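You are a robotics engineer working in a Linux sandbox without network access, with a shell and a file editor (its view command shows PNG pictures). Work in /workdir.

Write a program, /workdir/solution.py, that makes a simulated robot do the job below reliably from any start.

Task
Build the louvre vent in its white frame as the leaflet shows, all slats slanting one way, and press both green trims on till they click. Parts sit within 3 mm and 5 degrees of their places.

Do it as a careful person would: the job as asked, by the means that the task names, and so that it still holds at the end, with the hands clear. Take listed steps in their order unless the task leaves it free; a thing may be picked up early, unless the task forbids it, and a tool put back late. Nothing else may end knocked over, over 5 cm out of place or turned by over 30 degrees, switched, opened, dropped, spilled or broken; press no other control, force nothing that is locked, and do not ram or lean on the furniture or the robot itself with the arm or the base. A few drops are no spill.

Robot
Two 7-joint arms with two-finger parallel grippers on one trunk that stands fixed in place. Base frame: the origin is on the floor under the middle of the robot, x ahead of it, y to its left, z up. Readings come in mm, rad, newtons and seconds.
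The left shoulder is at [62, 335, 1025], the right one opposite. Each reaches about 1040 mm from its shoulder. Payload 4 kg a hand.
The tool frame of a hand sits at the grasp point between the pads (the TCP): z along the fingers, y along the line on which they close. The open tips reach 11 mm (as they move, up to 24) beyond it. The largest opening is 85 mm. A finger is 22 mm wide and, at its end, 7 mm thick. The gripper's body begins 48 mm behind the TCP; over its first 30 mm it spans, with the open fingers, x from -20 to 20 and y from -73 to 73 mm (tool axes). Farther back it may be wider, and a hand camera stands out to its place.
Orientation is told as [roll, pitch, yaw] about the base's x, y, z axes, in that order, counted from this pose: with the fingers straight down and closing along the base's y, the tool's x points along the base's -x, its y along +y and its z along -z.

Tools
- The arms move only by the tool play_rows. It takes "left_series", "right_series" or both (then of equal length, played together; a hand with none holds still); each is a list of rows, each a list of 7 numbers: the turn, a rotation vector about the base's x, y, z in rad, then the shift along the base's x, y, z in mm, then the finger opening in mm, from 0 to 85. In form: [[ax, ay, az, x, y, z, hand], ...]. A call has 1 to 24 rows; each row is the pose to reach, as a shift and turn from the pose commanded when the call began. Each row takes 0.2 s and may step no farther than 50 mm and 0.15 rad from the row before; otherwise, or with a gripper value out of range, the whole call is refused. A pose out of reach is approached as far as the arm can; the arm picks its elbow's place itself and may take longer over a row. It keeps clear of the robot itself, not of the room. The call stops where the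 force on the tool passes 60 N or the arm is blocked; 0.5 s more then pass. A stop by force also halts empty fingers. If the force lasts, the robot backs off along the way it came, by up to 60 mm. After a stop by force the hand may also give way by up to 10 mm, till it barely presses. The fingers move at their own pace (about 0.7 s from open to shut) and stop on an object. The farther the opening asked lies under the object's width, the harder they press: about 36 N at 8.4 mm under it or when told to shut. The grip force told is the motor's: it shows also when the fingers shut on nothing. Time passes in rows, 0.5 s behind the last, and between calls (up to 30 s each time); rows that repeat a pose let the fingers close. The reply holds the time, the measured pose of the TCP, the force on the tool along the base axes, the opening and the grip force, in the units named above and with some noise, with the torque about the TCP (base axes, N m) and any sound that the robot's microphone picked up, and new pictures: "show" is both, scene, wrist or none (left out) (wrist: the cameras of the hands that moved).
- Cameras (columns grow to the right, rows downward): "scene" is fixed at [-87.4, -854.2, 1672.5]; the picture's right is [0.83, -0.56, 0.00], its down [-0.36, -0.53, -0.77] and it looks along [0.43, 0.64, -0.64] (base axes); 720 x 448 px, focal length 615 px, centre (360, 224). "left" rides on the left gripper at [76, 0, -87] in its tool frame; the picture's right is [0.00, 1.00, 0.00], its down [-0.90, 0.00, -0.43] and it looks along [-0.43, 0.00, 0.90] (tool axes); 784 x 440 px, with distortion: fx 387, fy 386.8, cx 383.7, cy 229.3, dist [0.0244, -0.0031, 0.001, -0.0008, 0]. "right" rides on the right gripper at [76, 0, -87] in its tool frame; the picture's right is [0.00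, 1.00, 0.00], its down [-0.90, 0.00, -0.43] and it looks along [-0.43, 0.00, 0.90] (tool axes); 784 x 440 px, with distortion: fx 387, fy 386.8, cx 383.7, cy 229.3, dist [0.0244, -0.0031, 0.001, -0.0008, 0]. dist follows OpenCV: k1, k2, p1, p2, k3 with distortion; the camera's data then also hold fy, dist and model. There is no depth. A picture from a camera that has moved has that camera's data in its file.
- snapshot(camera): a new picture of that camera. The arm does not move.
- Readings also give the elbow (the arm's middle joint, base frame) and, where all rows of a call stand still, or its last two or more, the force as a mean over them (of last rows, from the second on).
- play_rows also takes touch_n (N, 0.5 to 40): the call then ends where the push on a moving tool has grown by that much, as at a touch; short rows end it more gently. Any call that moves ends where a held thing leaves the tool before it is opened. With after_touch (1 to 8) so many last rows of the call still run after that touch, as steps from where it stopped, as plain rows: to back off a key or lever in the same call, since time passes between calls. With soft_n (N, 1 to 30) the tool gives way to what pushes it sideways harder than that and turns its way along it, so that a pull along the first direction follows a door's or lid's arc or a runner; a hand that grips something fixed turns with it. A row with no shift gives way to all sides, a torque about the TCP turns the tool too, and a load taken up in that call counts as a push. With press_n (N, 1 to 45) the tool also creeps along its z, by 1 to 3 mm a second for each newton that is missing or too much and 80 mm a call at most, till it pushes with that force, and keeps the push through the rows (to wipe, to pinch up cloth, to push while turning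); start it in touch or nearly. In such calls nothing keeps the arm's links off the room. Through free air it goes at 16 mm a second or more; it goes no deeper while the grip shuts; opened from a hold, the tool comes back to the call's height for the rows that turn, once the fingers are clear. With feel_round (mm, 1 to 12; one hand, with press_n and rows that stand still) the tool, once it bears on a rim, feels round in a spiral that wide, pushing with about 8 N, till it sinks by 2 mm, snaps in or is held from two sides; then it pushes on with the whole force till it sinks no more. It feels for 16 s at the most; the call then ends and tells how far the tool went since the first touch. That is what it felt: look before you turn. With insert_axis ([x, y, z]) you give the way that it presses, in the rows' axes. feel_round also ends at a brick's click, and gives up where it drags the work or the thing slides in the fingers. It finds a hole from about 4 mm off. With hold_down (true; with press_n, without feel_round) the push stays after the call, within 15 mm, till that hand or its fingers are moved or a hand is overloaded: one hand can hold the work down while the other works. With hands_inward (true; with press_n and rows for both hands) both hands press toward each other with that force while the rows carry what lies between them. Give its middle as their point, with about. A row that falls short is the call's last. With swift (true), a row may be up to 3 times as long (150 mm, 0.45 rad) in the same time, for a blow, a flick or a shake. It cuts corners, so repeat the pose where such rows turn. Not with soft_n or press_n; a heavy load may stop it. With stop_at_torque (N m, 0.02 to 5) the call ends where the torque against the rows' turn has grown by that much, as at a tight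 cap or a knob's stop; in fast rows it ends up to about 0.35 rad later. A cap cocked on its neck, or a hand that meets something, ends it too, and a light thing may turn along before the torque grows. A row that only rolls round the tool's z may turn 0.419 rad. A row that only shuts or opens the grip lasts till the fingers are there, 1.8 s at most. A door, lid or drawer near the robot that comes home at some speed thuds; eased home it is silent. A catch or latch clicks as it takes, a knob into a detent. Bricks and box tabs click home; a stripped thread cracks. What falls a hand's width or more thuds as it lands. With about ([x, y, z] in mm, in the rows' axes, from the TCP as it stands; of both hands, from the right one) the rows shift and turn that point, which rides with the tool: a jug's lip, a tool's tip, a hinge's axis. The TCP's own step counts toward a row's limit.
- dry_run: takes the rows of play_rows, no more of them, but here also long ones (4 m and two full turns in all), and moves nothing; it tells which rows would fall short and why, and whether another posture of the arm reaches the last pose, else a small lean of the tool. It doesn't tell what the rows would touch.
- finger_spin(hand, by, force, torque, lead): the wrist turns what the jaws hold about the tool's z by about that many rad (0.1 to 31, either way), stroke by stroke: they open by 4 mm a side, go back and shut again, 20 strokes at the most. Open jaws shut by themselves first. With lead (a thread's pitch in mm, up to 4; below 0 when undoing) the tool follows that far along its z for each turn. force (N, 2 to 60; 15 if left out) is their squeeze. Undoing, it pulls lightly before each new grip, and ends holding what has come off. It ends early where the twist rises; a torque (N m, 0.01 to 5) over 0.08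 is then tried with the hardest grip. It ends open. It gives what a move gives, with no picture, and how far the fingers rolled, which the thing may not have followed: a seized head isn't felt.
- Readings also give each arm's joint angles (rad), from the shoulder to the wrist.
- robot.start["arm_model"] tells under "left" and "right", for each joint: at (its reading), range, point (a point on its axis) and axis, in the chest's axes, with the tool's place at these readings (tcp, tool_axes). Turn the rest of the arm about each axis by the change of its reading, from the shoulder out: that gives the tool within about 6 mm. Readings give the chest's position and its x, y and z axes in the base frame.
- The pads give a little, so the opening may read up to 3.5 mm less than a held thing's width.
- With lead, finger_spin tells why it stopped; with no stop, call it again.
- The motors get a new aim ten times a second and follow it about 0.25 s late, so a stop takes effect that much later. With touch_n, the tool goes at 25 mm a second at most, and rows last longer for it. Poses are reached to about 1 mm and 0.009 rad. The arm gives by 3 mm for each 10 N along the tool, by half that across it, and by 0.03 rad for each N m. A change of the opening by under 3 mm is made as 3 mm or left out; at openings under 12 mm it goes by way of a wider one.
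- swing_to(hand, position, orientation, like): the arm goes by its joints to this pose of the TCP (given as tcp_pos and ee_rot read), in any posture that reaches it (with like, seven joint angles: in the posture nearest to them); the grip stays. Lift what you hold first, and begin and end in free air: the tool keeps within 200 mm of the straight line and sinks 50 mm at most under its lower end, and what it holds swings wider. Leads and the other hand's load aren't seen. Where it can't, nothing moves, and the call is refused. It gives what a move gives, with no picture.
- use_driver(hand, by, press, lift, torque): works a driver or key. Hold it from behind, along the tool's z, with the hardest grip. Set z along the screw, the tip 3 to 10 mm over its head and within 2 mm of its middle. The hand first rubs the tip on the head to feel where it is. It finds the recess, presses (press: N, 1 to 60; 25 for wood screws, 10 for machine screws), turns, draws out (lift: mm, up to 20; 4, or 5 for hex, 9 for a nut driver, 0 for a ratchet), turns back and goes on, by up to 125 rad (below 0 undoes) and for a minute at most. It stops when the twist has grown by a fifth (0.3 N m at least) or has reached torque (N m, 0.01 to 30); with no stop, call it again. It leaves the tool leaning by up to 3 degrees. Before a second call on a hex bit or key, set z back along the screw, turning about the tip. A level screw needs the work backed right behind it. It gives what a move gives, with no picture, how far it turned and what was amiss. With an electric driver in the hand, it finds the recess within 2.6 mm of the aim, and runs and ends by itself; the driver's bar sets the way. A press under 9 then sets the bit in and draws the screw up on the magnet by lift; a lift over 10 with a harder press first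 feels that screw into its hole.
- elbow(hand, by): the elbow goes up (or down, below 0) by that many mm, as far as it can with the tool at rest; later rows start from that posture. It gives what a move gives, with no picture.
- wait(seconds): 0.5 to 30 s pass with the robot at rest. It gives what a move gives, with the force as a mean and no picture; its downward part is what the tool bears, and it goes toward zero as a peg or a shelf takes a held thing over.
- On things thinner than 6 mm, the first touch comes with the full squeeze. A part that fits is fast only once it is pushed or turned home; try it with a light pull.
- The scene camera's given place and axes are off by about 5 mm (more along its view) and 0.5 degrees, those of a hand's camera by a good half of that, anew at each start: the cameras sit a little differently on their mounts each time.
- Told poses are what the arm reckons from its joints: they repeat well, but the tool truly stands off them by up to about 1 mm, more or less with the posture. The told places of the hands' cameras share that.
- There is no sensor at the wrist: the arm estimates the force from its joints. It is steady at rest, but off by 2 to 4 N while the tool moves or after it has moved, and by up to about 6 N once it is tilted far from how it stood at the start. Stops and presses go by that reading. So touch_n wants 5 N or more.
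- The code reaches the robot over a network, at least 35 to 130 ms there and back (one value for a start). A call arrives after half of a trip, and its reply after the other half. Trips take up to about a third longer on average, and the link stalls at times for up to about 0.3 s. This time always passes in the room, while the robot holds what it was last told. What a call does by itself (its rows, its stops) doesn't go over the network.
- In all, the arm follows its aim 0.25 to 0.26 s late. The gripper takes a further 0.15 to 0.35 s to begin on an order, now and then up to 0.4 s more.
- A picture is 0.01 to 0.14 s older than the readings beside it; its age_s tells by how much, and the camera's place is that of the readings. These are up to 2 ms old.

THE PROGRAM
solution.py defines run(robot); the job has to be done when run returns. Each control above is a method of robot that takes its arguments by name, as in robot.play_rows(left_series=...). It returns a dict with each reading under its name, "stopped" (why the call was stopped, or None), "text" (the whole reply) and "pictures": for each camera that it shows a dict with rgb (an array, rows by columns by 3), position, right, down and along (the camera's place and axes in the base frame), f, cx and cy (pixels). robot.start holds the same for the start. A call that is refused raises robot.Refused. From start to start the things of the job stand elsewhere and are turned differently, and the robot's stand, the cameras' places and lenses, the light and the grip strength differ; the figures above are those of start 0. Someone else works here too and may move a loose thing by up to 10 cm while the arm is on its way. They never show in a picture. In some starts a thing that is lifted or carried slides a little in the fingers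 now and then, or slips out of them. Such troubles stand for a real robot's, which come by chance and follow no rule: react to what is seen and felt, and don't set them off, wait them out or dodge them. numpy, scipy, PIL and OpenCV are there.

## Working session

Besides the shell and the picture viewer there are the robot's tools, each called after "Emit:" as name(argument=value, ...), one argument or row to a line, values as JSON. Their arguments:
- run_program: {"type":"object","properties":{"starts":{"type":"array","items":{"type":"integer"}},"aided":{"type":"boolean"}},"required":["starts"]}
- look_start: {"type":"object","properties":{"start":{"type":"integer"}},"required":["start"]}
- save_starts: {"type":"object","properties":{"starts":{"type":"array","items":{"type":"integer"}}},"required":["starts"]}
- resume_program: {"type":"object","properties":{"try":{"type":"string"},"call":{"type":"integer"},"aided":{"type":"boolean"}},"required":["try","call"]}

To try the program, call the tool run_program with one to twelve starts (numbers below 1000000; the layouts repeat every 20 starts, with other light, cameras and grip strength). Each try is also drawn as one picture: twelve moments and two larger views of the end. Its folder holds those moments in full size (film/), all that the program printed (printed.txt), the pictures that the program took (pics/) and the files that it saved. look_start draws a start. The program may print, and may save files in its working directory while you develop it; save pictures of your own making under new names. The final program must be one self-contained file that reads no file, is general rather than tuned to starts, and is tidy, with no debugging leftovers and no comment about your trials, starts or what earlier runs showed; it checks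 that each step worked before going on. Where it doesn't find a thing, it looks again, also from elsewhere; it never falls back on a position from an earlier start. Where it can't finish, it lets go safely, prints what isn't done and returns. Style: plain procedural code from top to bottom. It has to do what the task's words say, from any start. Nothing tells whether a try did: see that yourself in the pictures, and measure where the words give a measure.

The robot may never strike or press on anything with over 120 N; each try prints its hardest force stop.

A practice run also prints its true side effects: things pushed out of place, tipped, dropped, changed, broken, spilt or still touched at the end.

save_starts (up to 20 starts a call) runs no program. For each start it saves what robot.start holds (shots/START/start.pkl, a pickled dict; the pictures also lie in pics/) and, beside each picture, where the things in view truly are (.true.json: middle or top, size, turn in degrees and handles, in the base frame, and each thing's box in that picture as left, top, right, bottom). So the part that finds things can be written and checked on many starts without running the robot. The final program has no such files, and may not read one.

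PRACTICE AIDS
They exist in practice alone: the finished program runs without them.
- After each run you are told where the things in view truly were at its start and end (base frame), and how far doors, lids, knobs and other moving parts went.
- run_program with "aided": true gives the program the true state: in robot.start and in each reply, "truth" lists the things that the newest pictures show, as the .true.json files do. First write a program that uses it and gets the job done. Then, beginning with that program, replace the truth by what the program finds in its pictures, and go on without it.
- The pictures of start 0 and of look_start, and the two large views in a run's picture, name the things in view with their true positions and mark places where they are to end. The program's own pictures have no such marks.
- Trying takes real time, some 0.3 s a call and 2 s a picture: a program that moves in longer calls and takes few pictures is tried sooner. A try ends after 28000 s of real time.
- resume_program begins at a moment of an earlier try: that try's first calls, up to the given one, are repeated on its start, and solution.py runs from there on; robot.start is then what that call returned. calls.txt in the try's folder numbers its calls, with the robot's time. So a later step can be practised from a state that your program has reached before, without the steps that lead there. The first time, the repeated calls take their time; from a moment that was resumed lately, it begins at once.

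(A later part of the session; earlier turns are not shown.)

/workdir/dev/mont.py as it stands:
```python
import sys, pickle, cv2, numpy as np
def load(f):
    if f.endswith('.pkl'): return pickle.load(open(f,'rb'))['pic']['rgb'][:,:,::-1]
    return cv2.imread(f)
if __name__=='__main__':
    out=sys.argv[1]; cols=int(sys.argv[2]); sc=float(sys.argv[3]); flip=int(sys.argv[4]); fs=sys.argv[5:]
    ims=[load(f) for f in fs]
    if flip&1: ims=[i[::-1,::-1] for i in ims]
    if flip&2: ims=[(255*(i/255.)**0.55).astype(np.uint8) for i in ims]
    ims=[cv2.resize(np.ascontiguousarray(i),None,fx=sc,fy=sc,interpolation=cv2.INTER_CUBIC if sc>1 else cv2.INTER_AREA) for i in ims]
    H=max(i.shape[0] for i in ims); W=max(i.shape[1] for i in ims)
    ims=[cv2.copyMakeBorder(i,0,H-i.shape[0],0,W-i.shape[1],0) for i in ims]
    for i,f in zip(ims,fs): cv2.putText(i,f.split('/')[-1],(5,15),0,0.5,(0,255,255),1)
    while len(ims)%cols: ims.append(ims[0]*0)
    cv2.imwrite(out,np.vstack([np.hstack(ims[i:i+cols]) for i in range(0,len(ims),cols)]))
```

View /tmp/m63a.png

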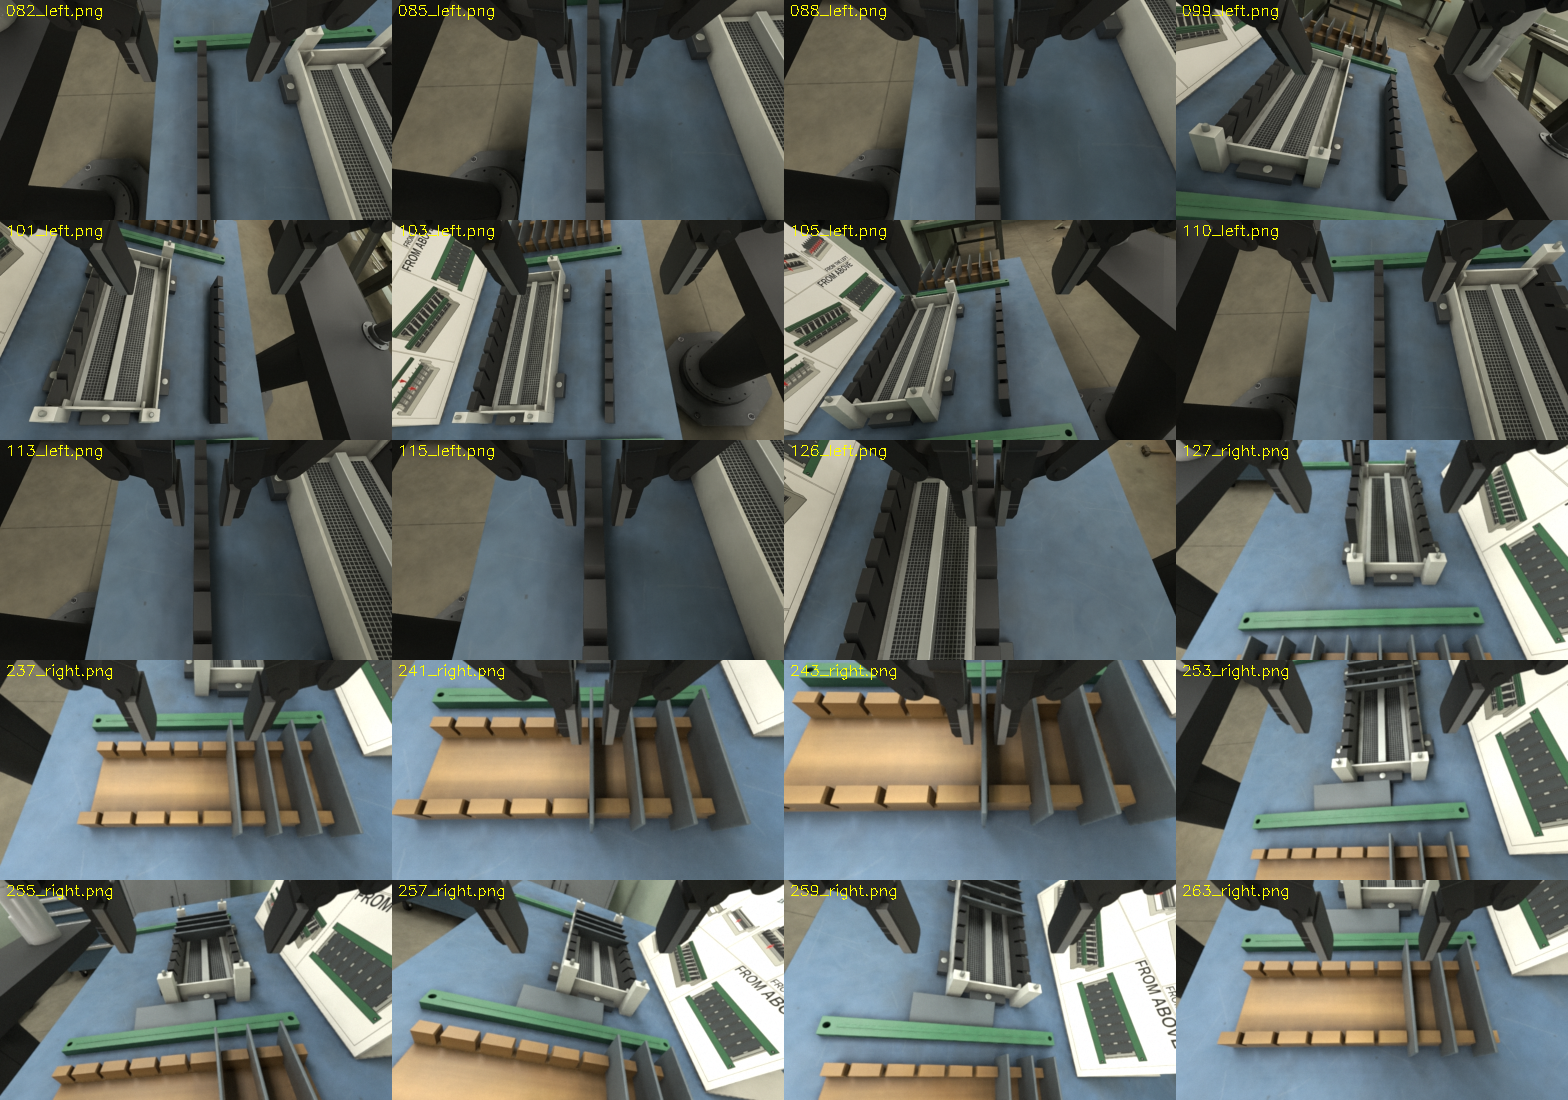

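View /tmp/m63b.png

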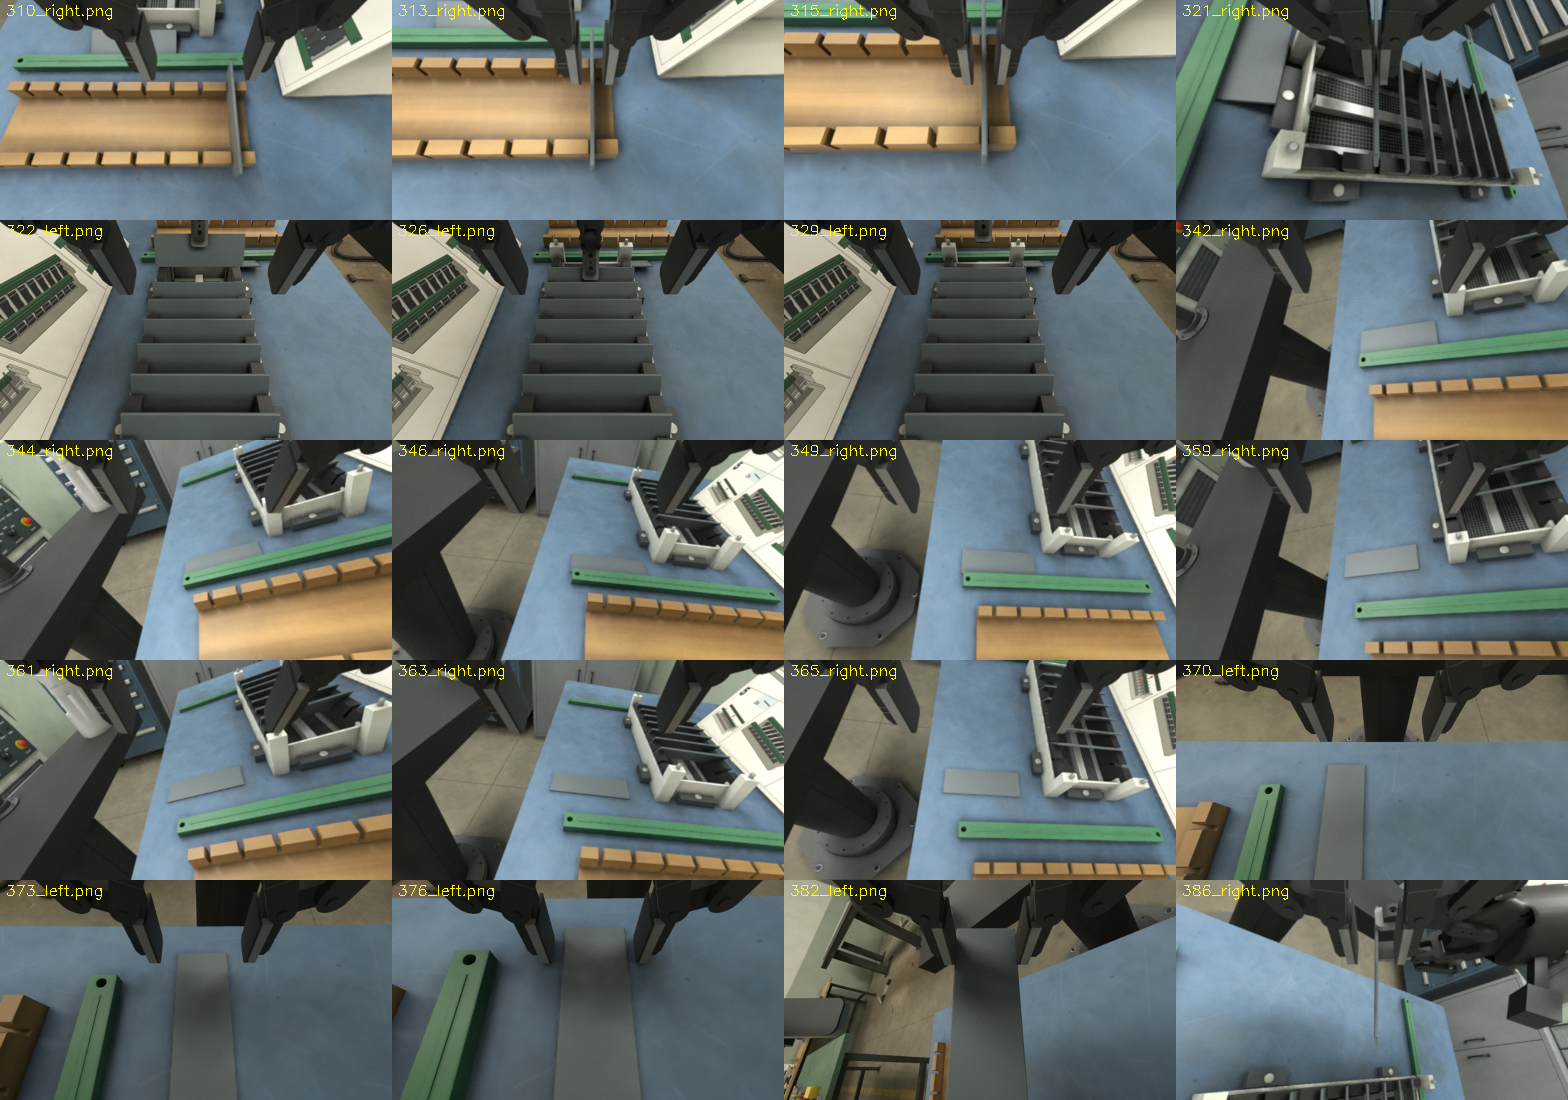

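```bash
cd /workdir && m(){ o=$1; s=$2; shift 2; fs=""; for t in "$@"; do n=${t%?}; c=${t: -1}; [ $c = L ] && c=left || c=right; fs="$fs runs/037_start$s/pics/${n}_$c.png"; done; python3 dev/mont.py $o 4 0.5 1 $fs; }; m /tmp/a.png 64 050L 054L 056L 066R 068R 071R 073R 077L; m /tmp/b.png 65 327L 330L 332L 340L 342L 344L 346L 349L; m /tmp/c.png 66 112R 119R 121R 123R; python3 -c "
import cv2,numpy as np
cv2.imwrite('/tmp/m1.png',np.vstack([cv2.imread('/tmp/%s.png'%k) for k in 'abc']))"; m /tmp/a.png 67 260R 265R 273R 275R 285R 290R 299R 301R; m /tmp/b.png 69 155L 158L 161R 162L 167R 168L 174R 175L 180L 192R 194R 197R; python3 -c "
import cv2,numpy as np
cv2.imwrite('/tmp/m2.png',np.vstack([cv2.imread('/tmp/%s.png'%k) for k in 'ab']))"; m /tmp/m3.png 71 032L 033R 039L 040R 044L 045R 051R 054R 057R 064R 066L 072R; m /tmp/m4.png 67 103L 104R 107L 109R 344R 345L 348L 351L 421R 422L 425R 426L
```

```text
(no output)
```

View /tmp/m1.png

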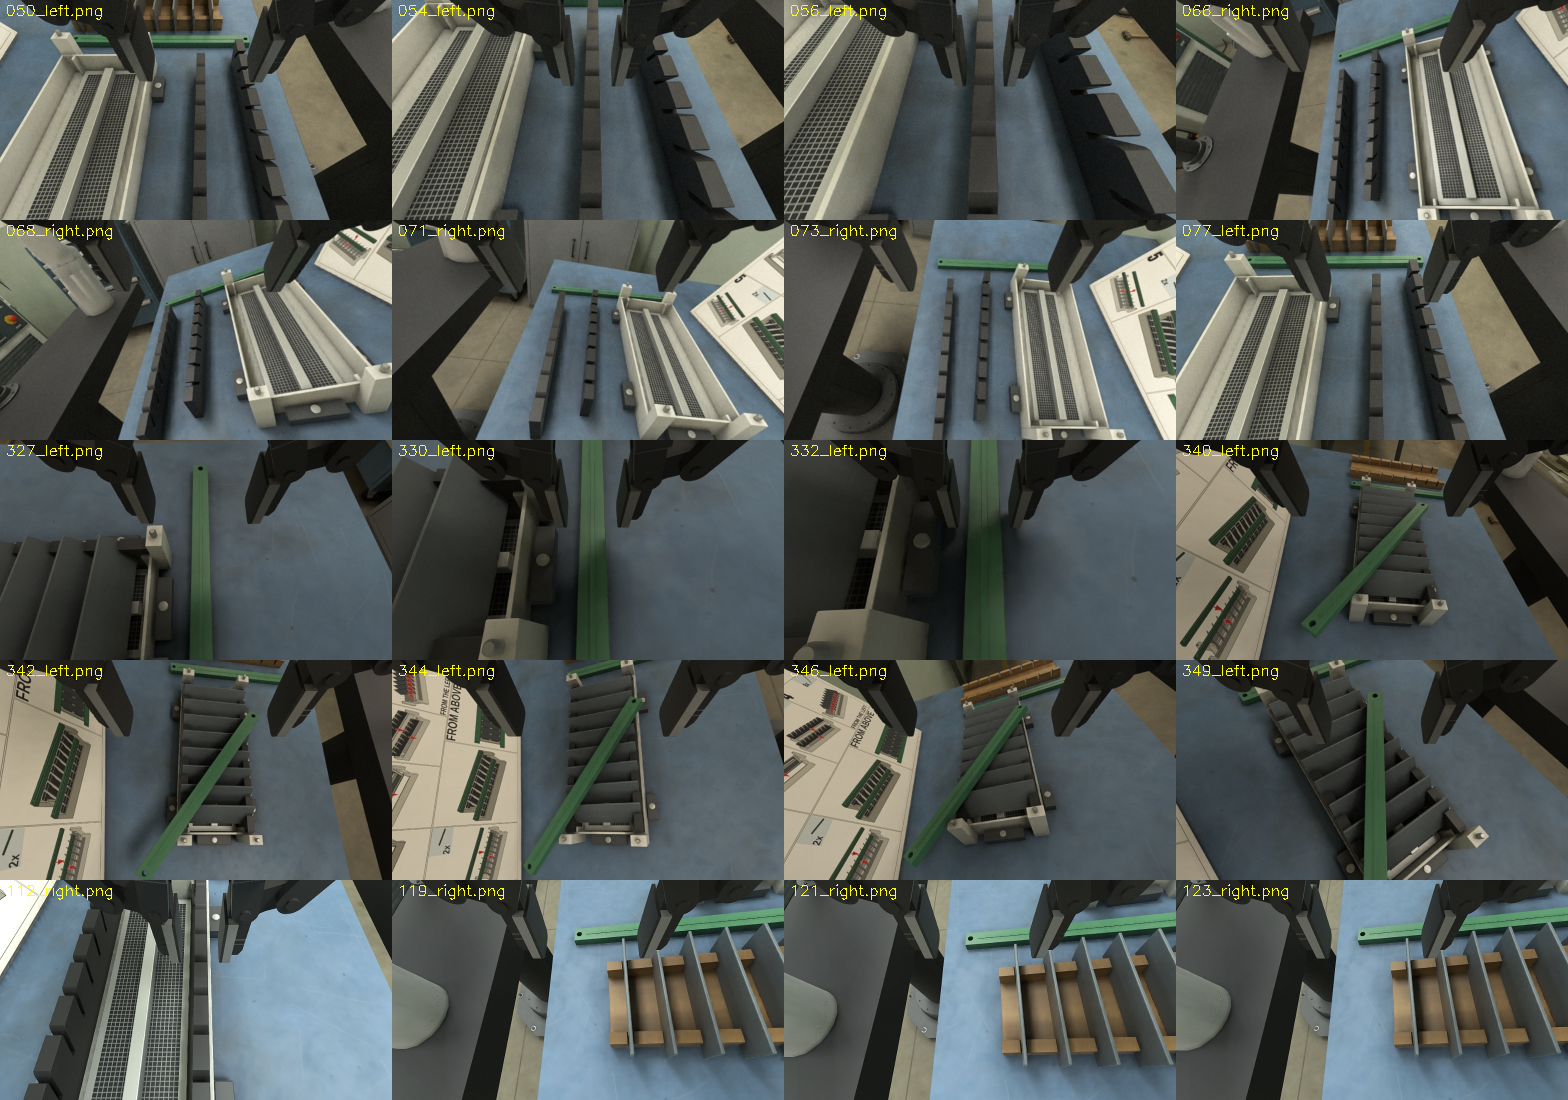

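View /tmp/m2.png

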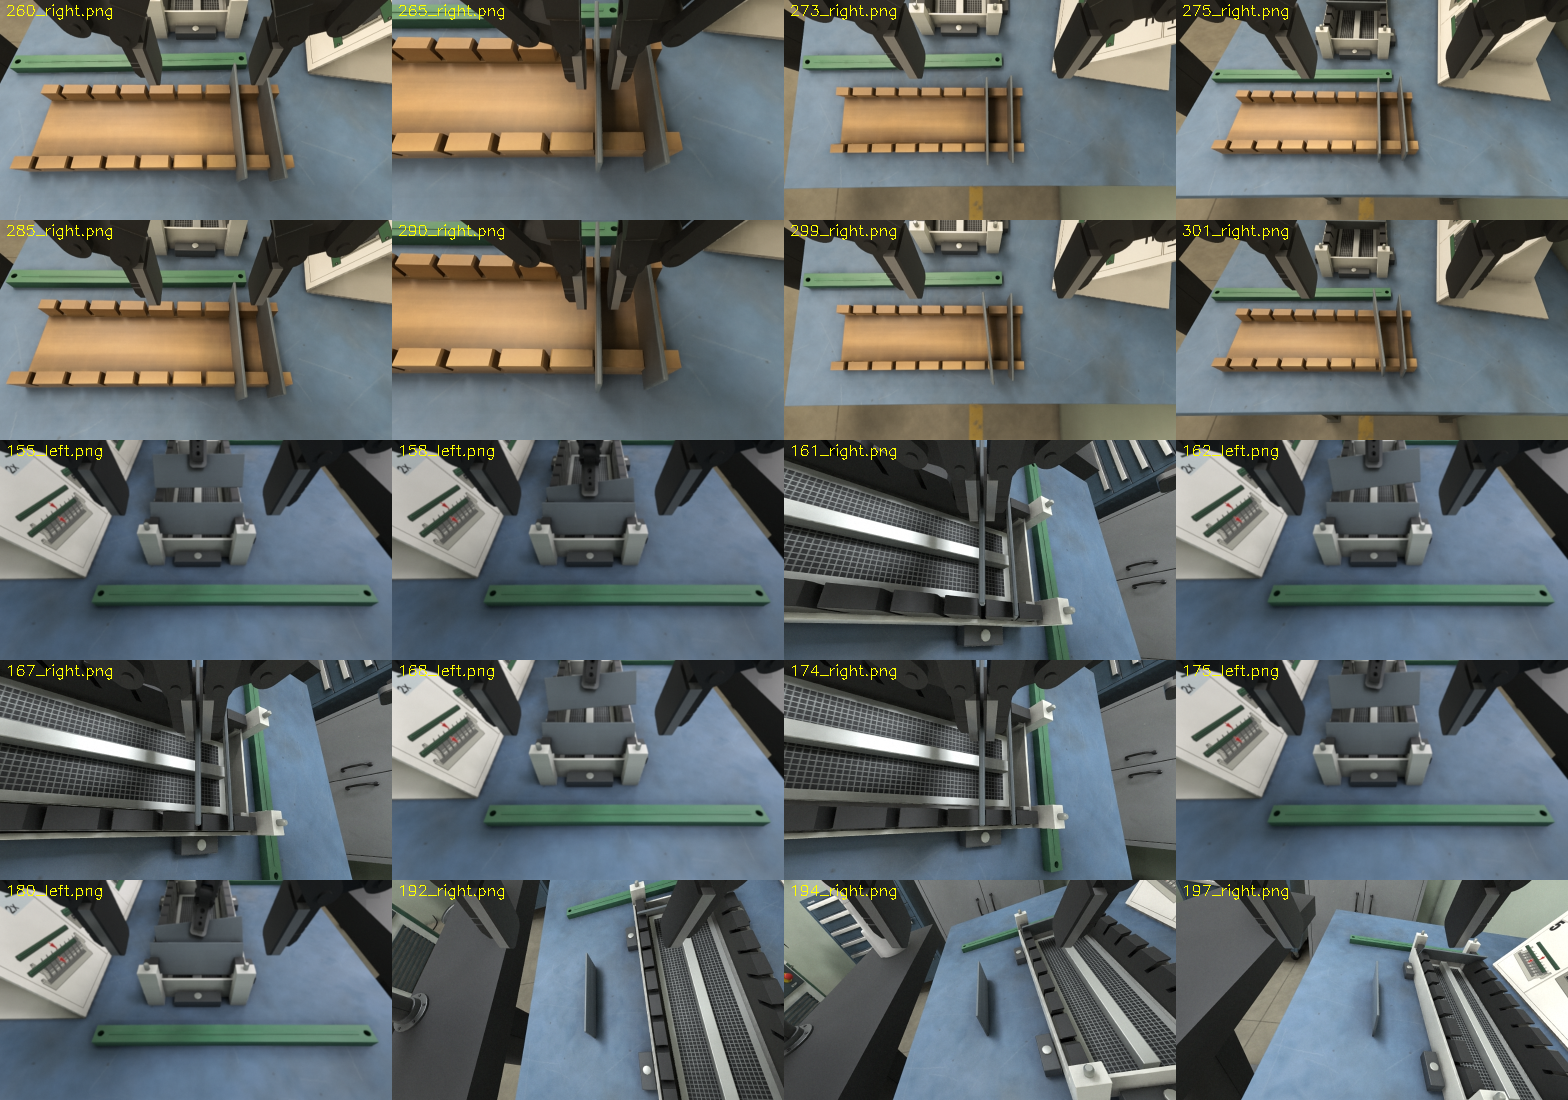

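View /tmp/m4.png

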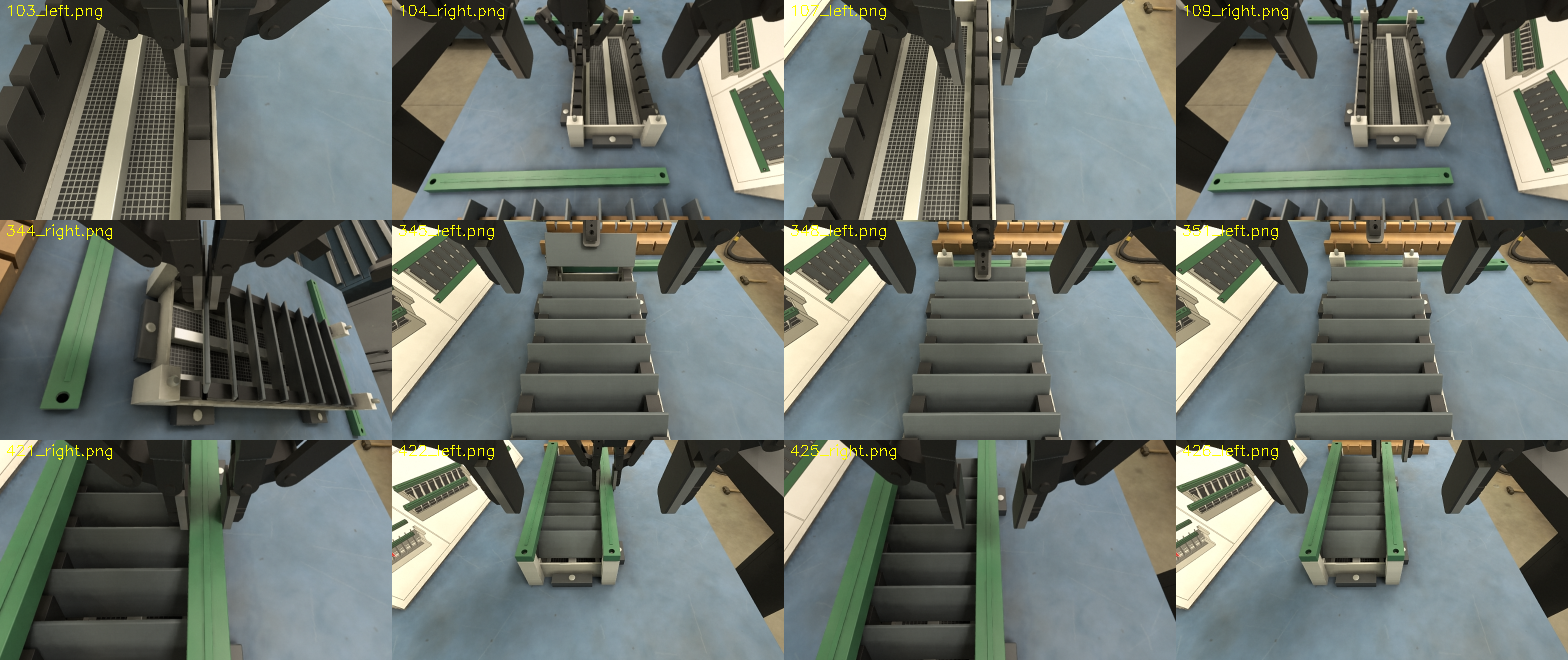

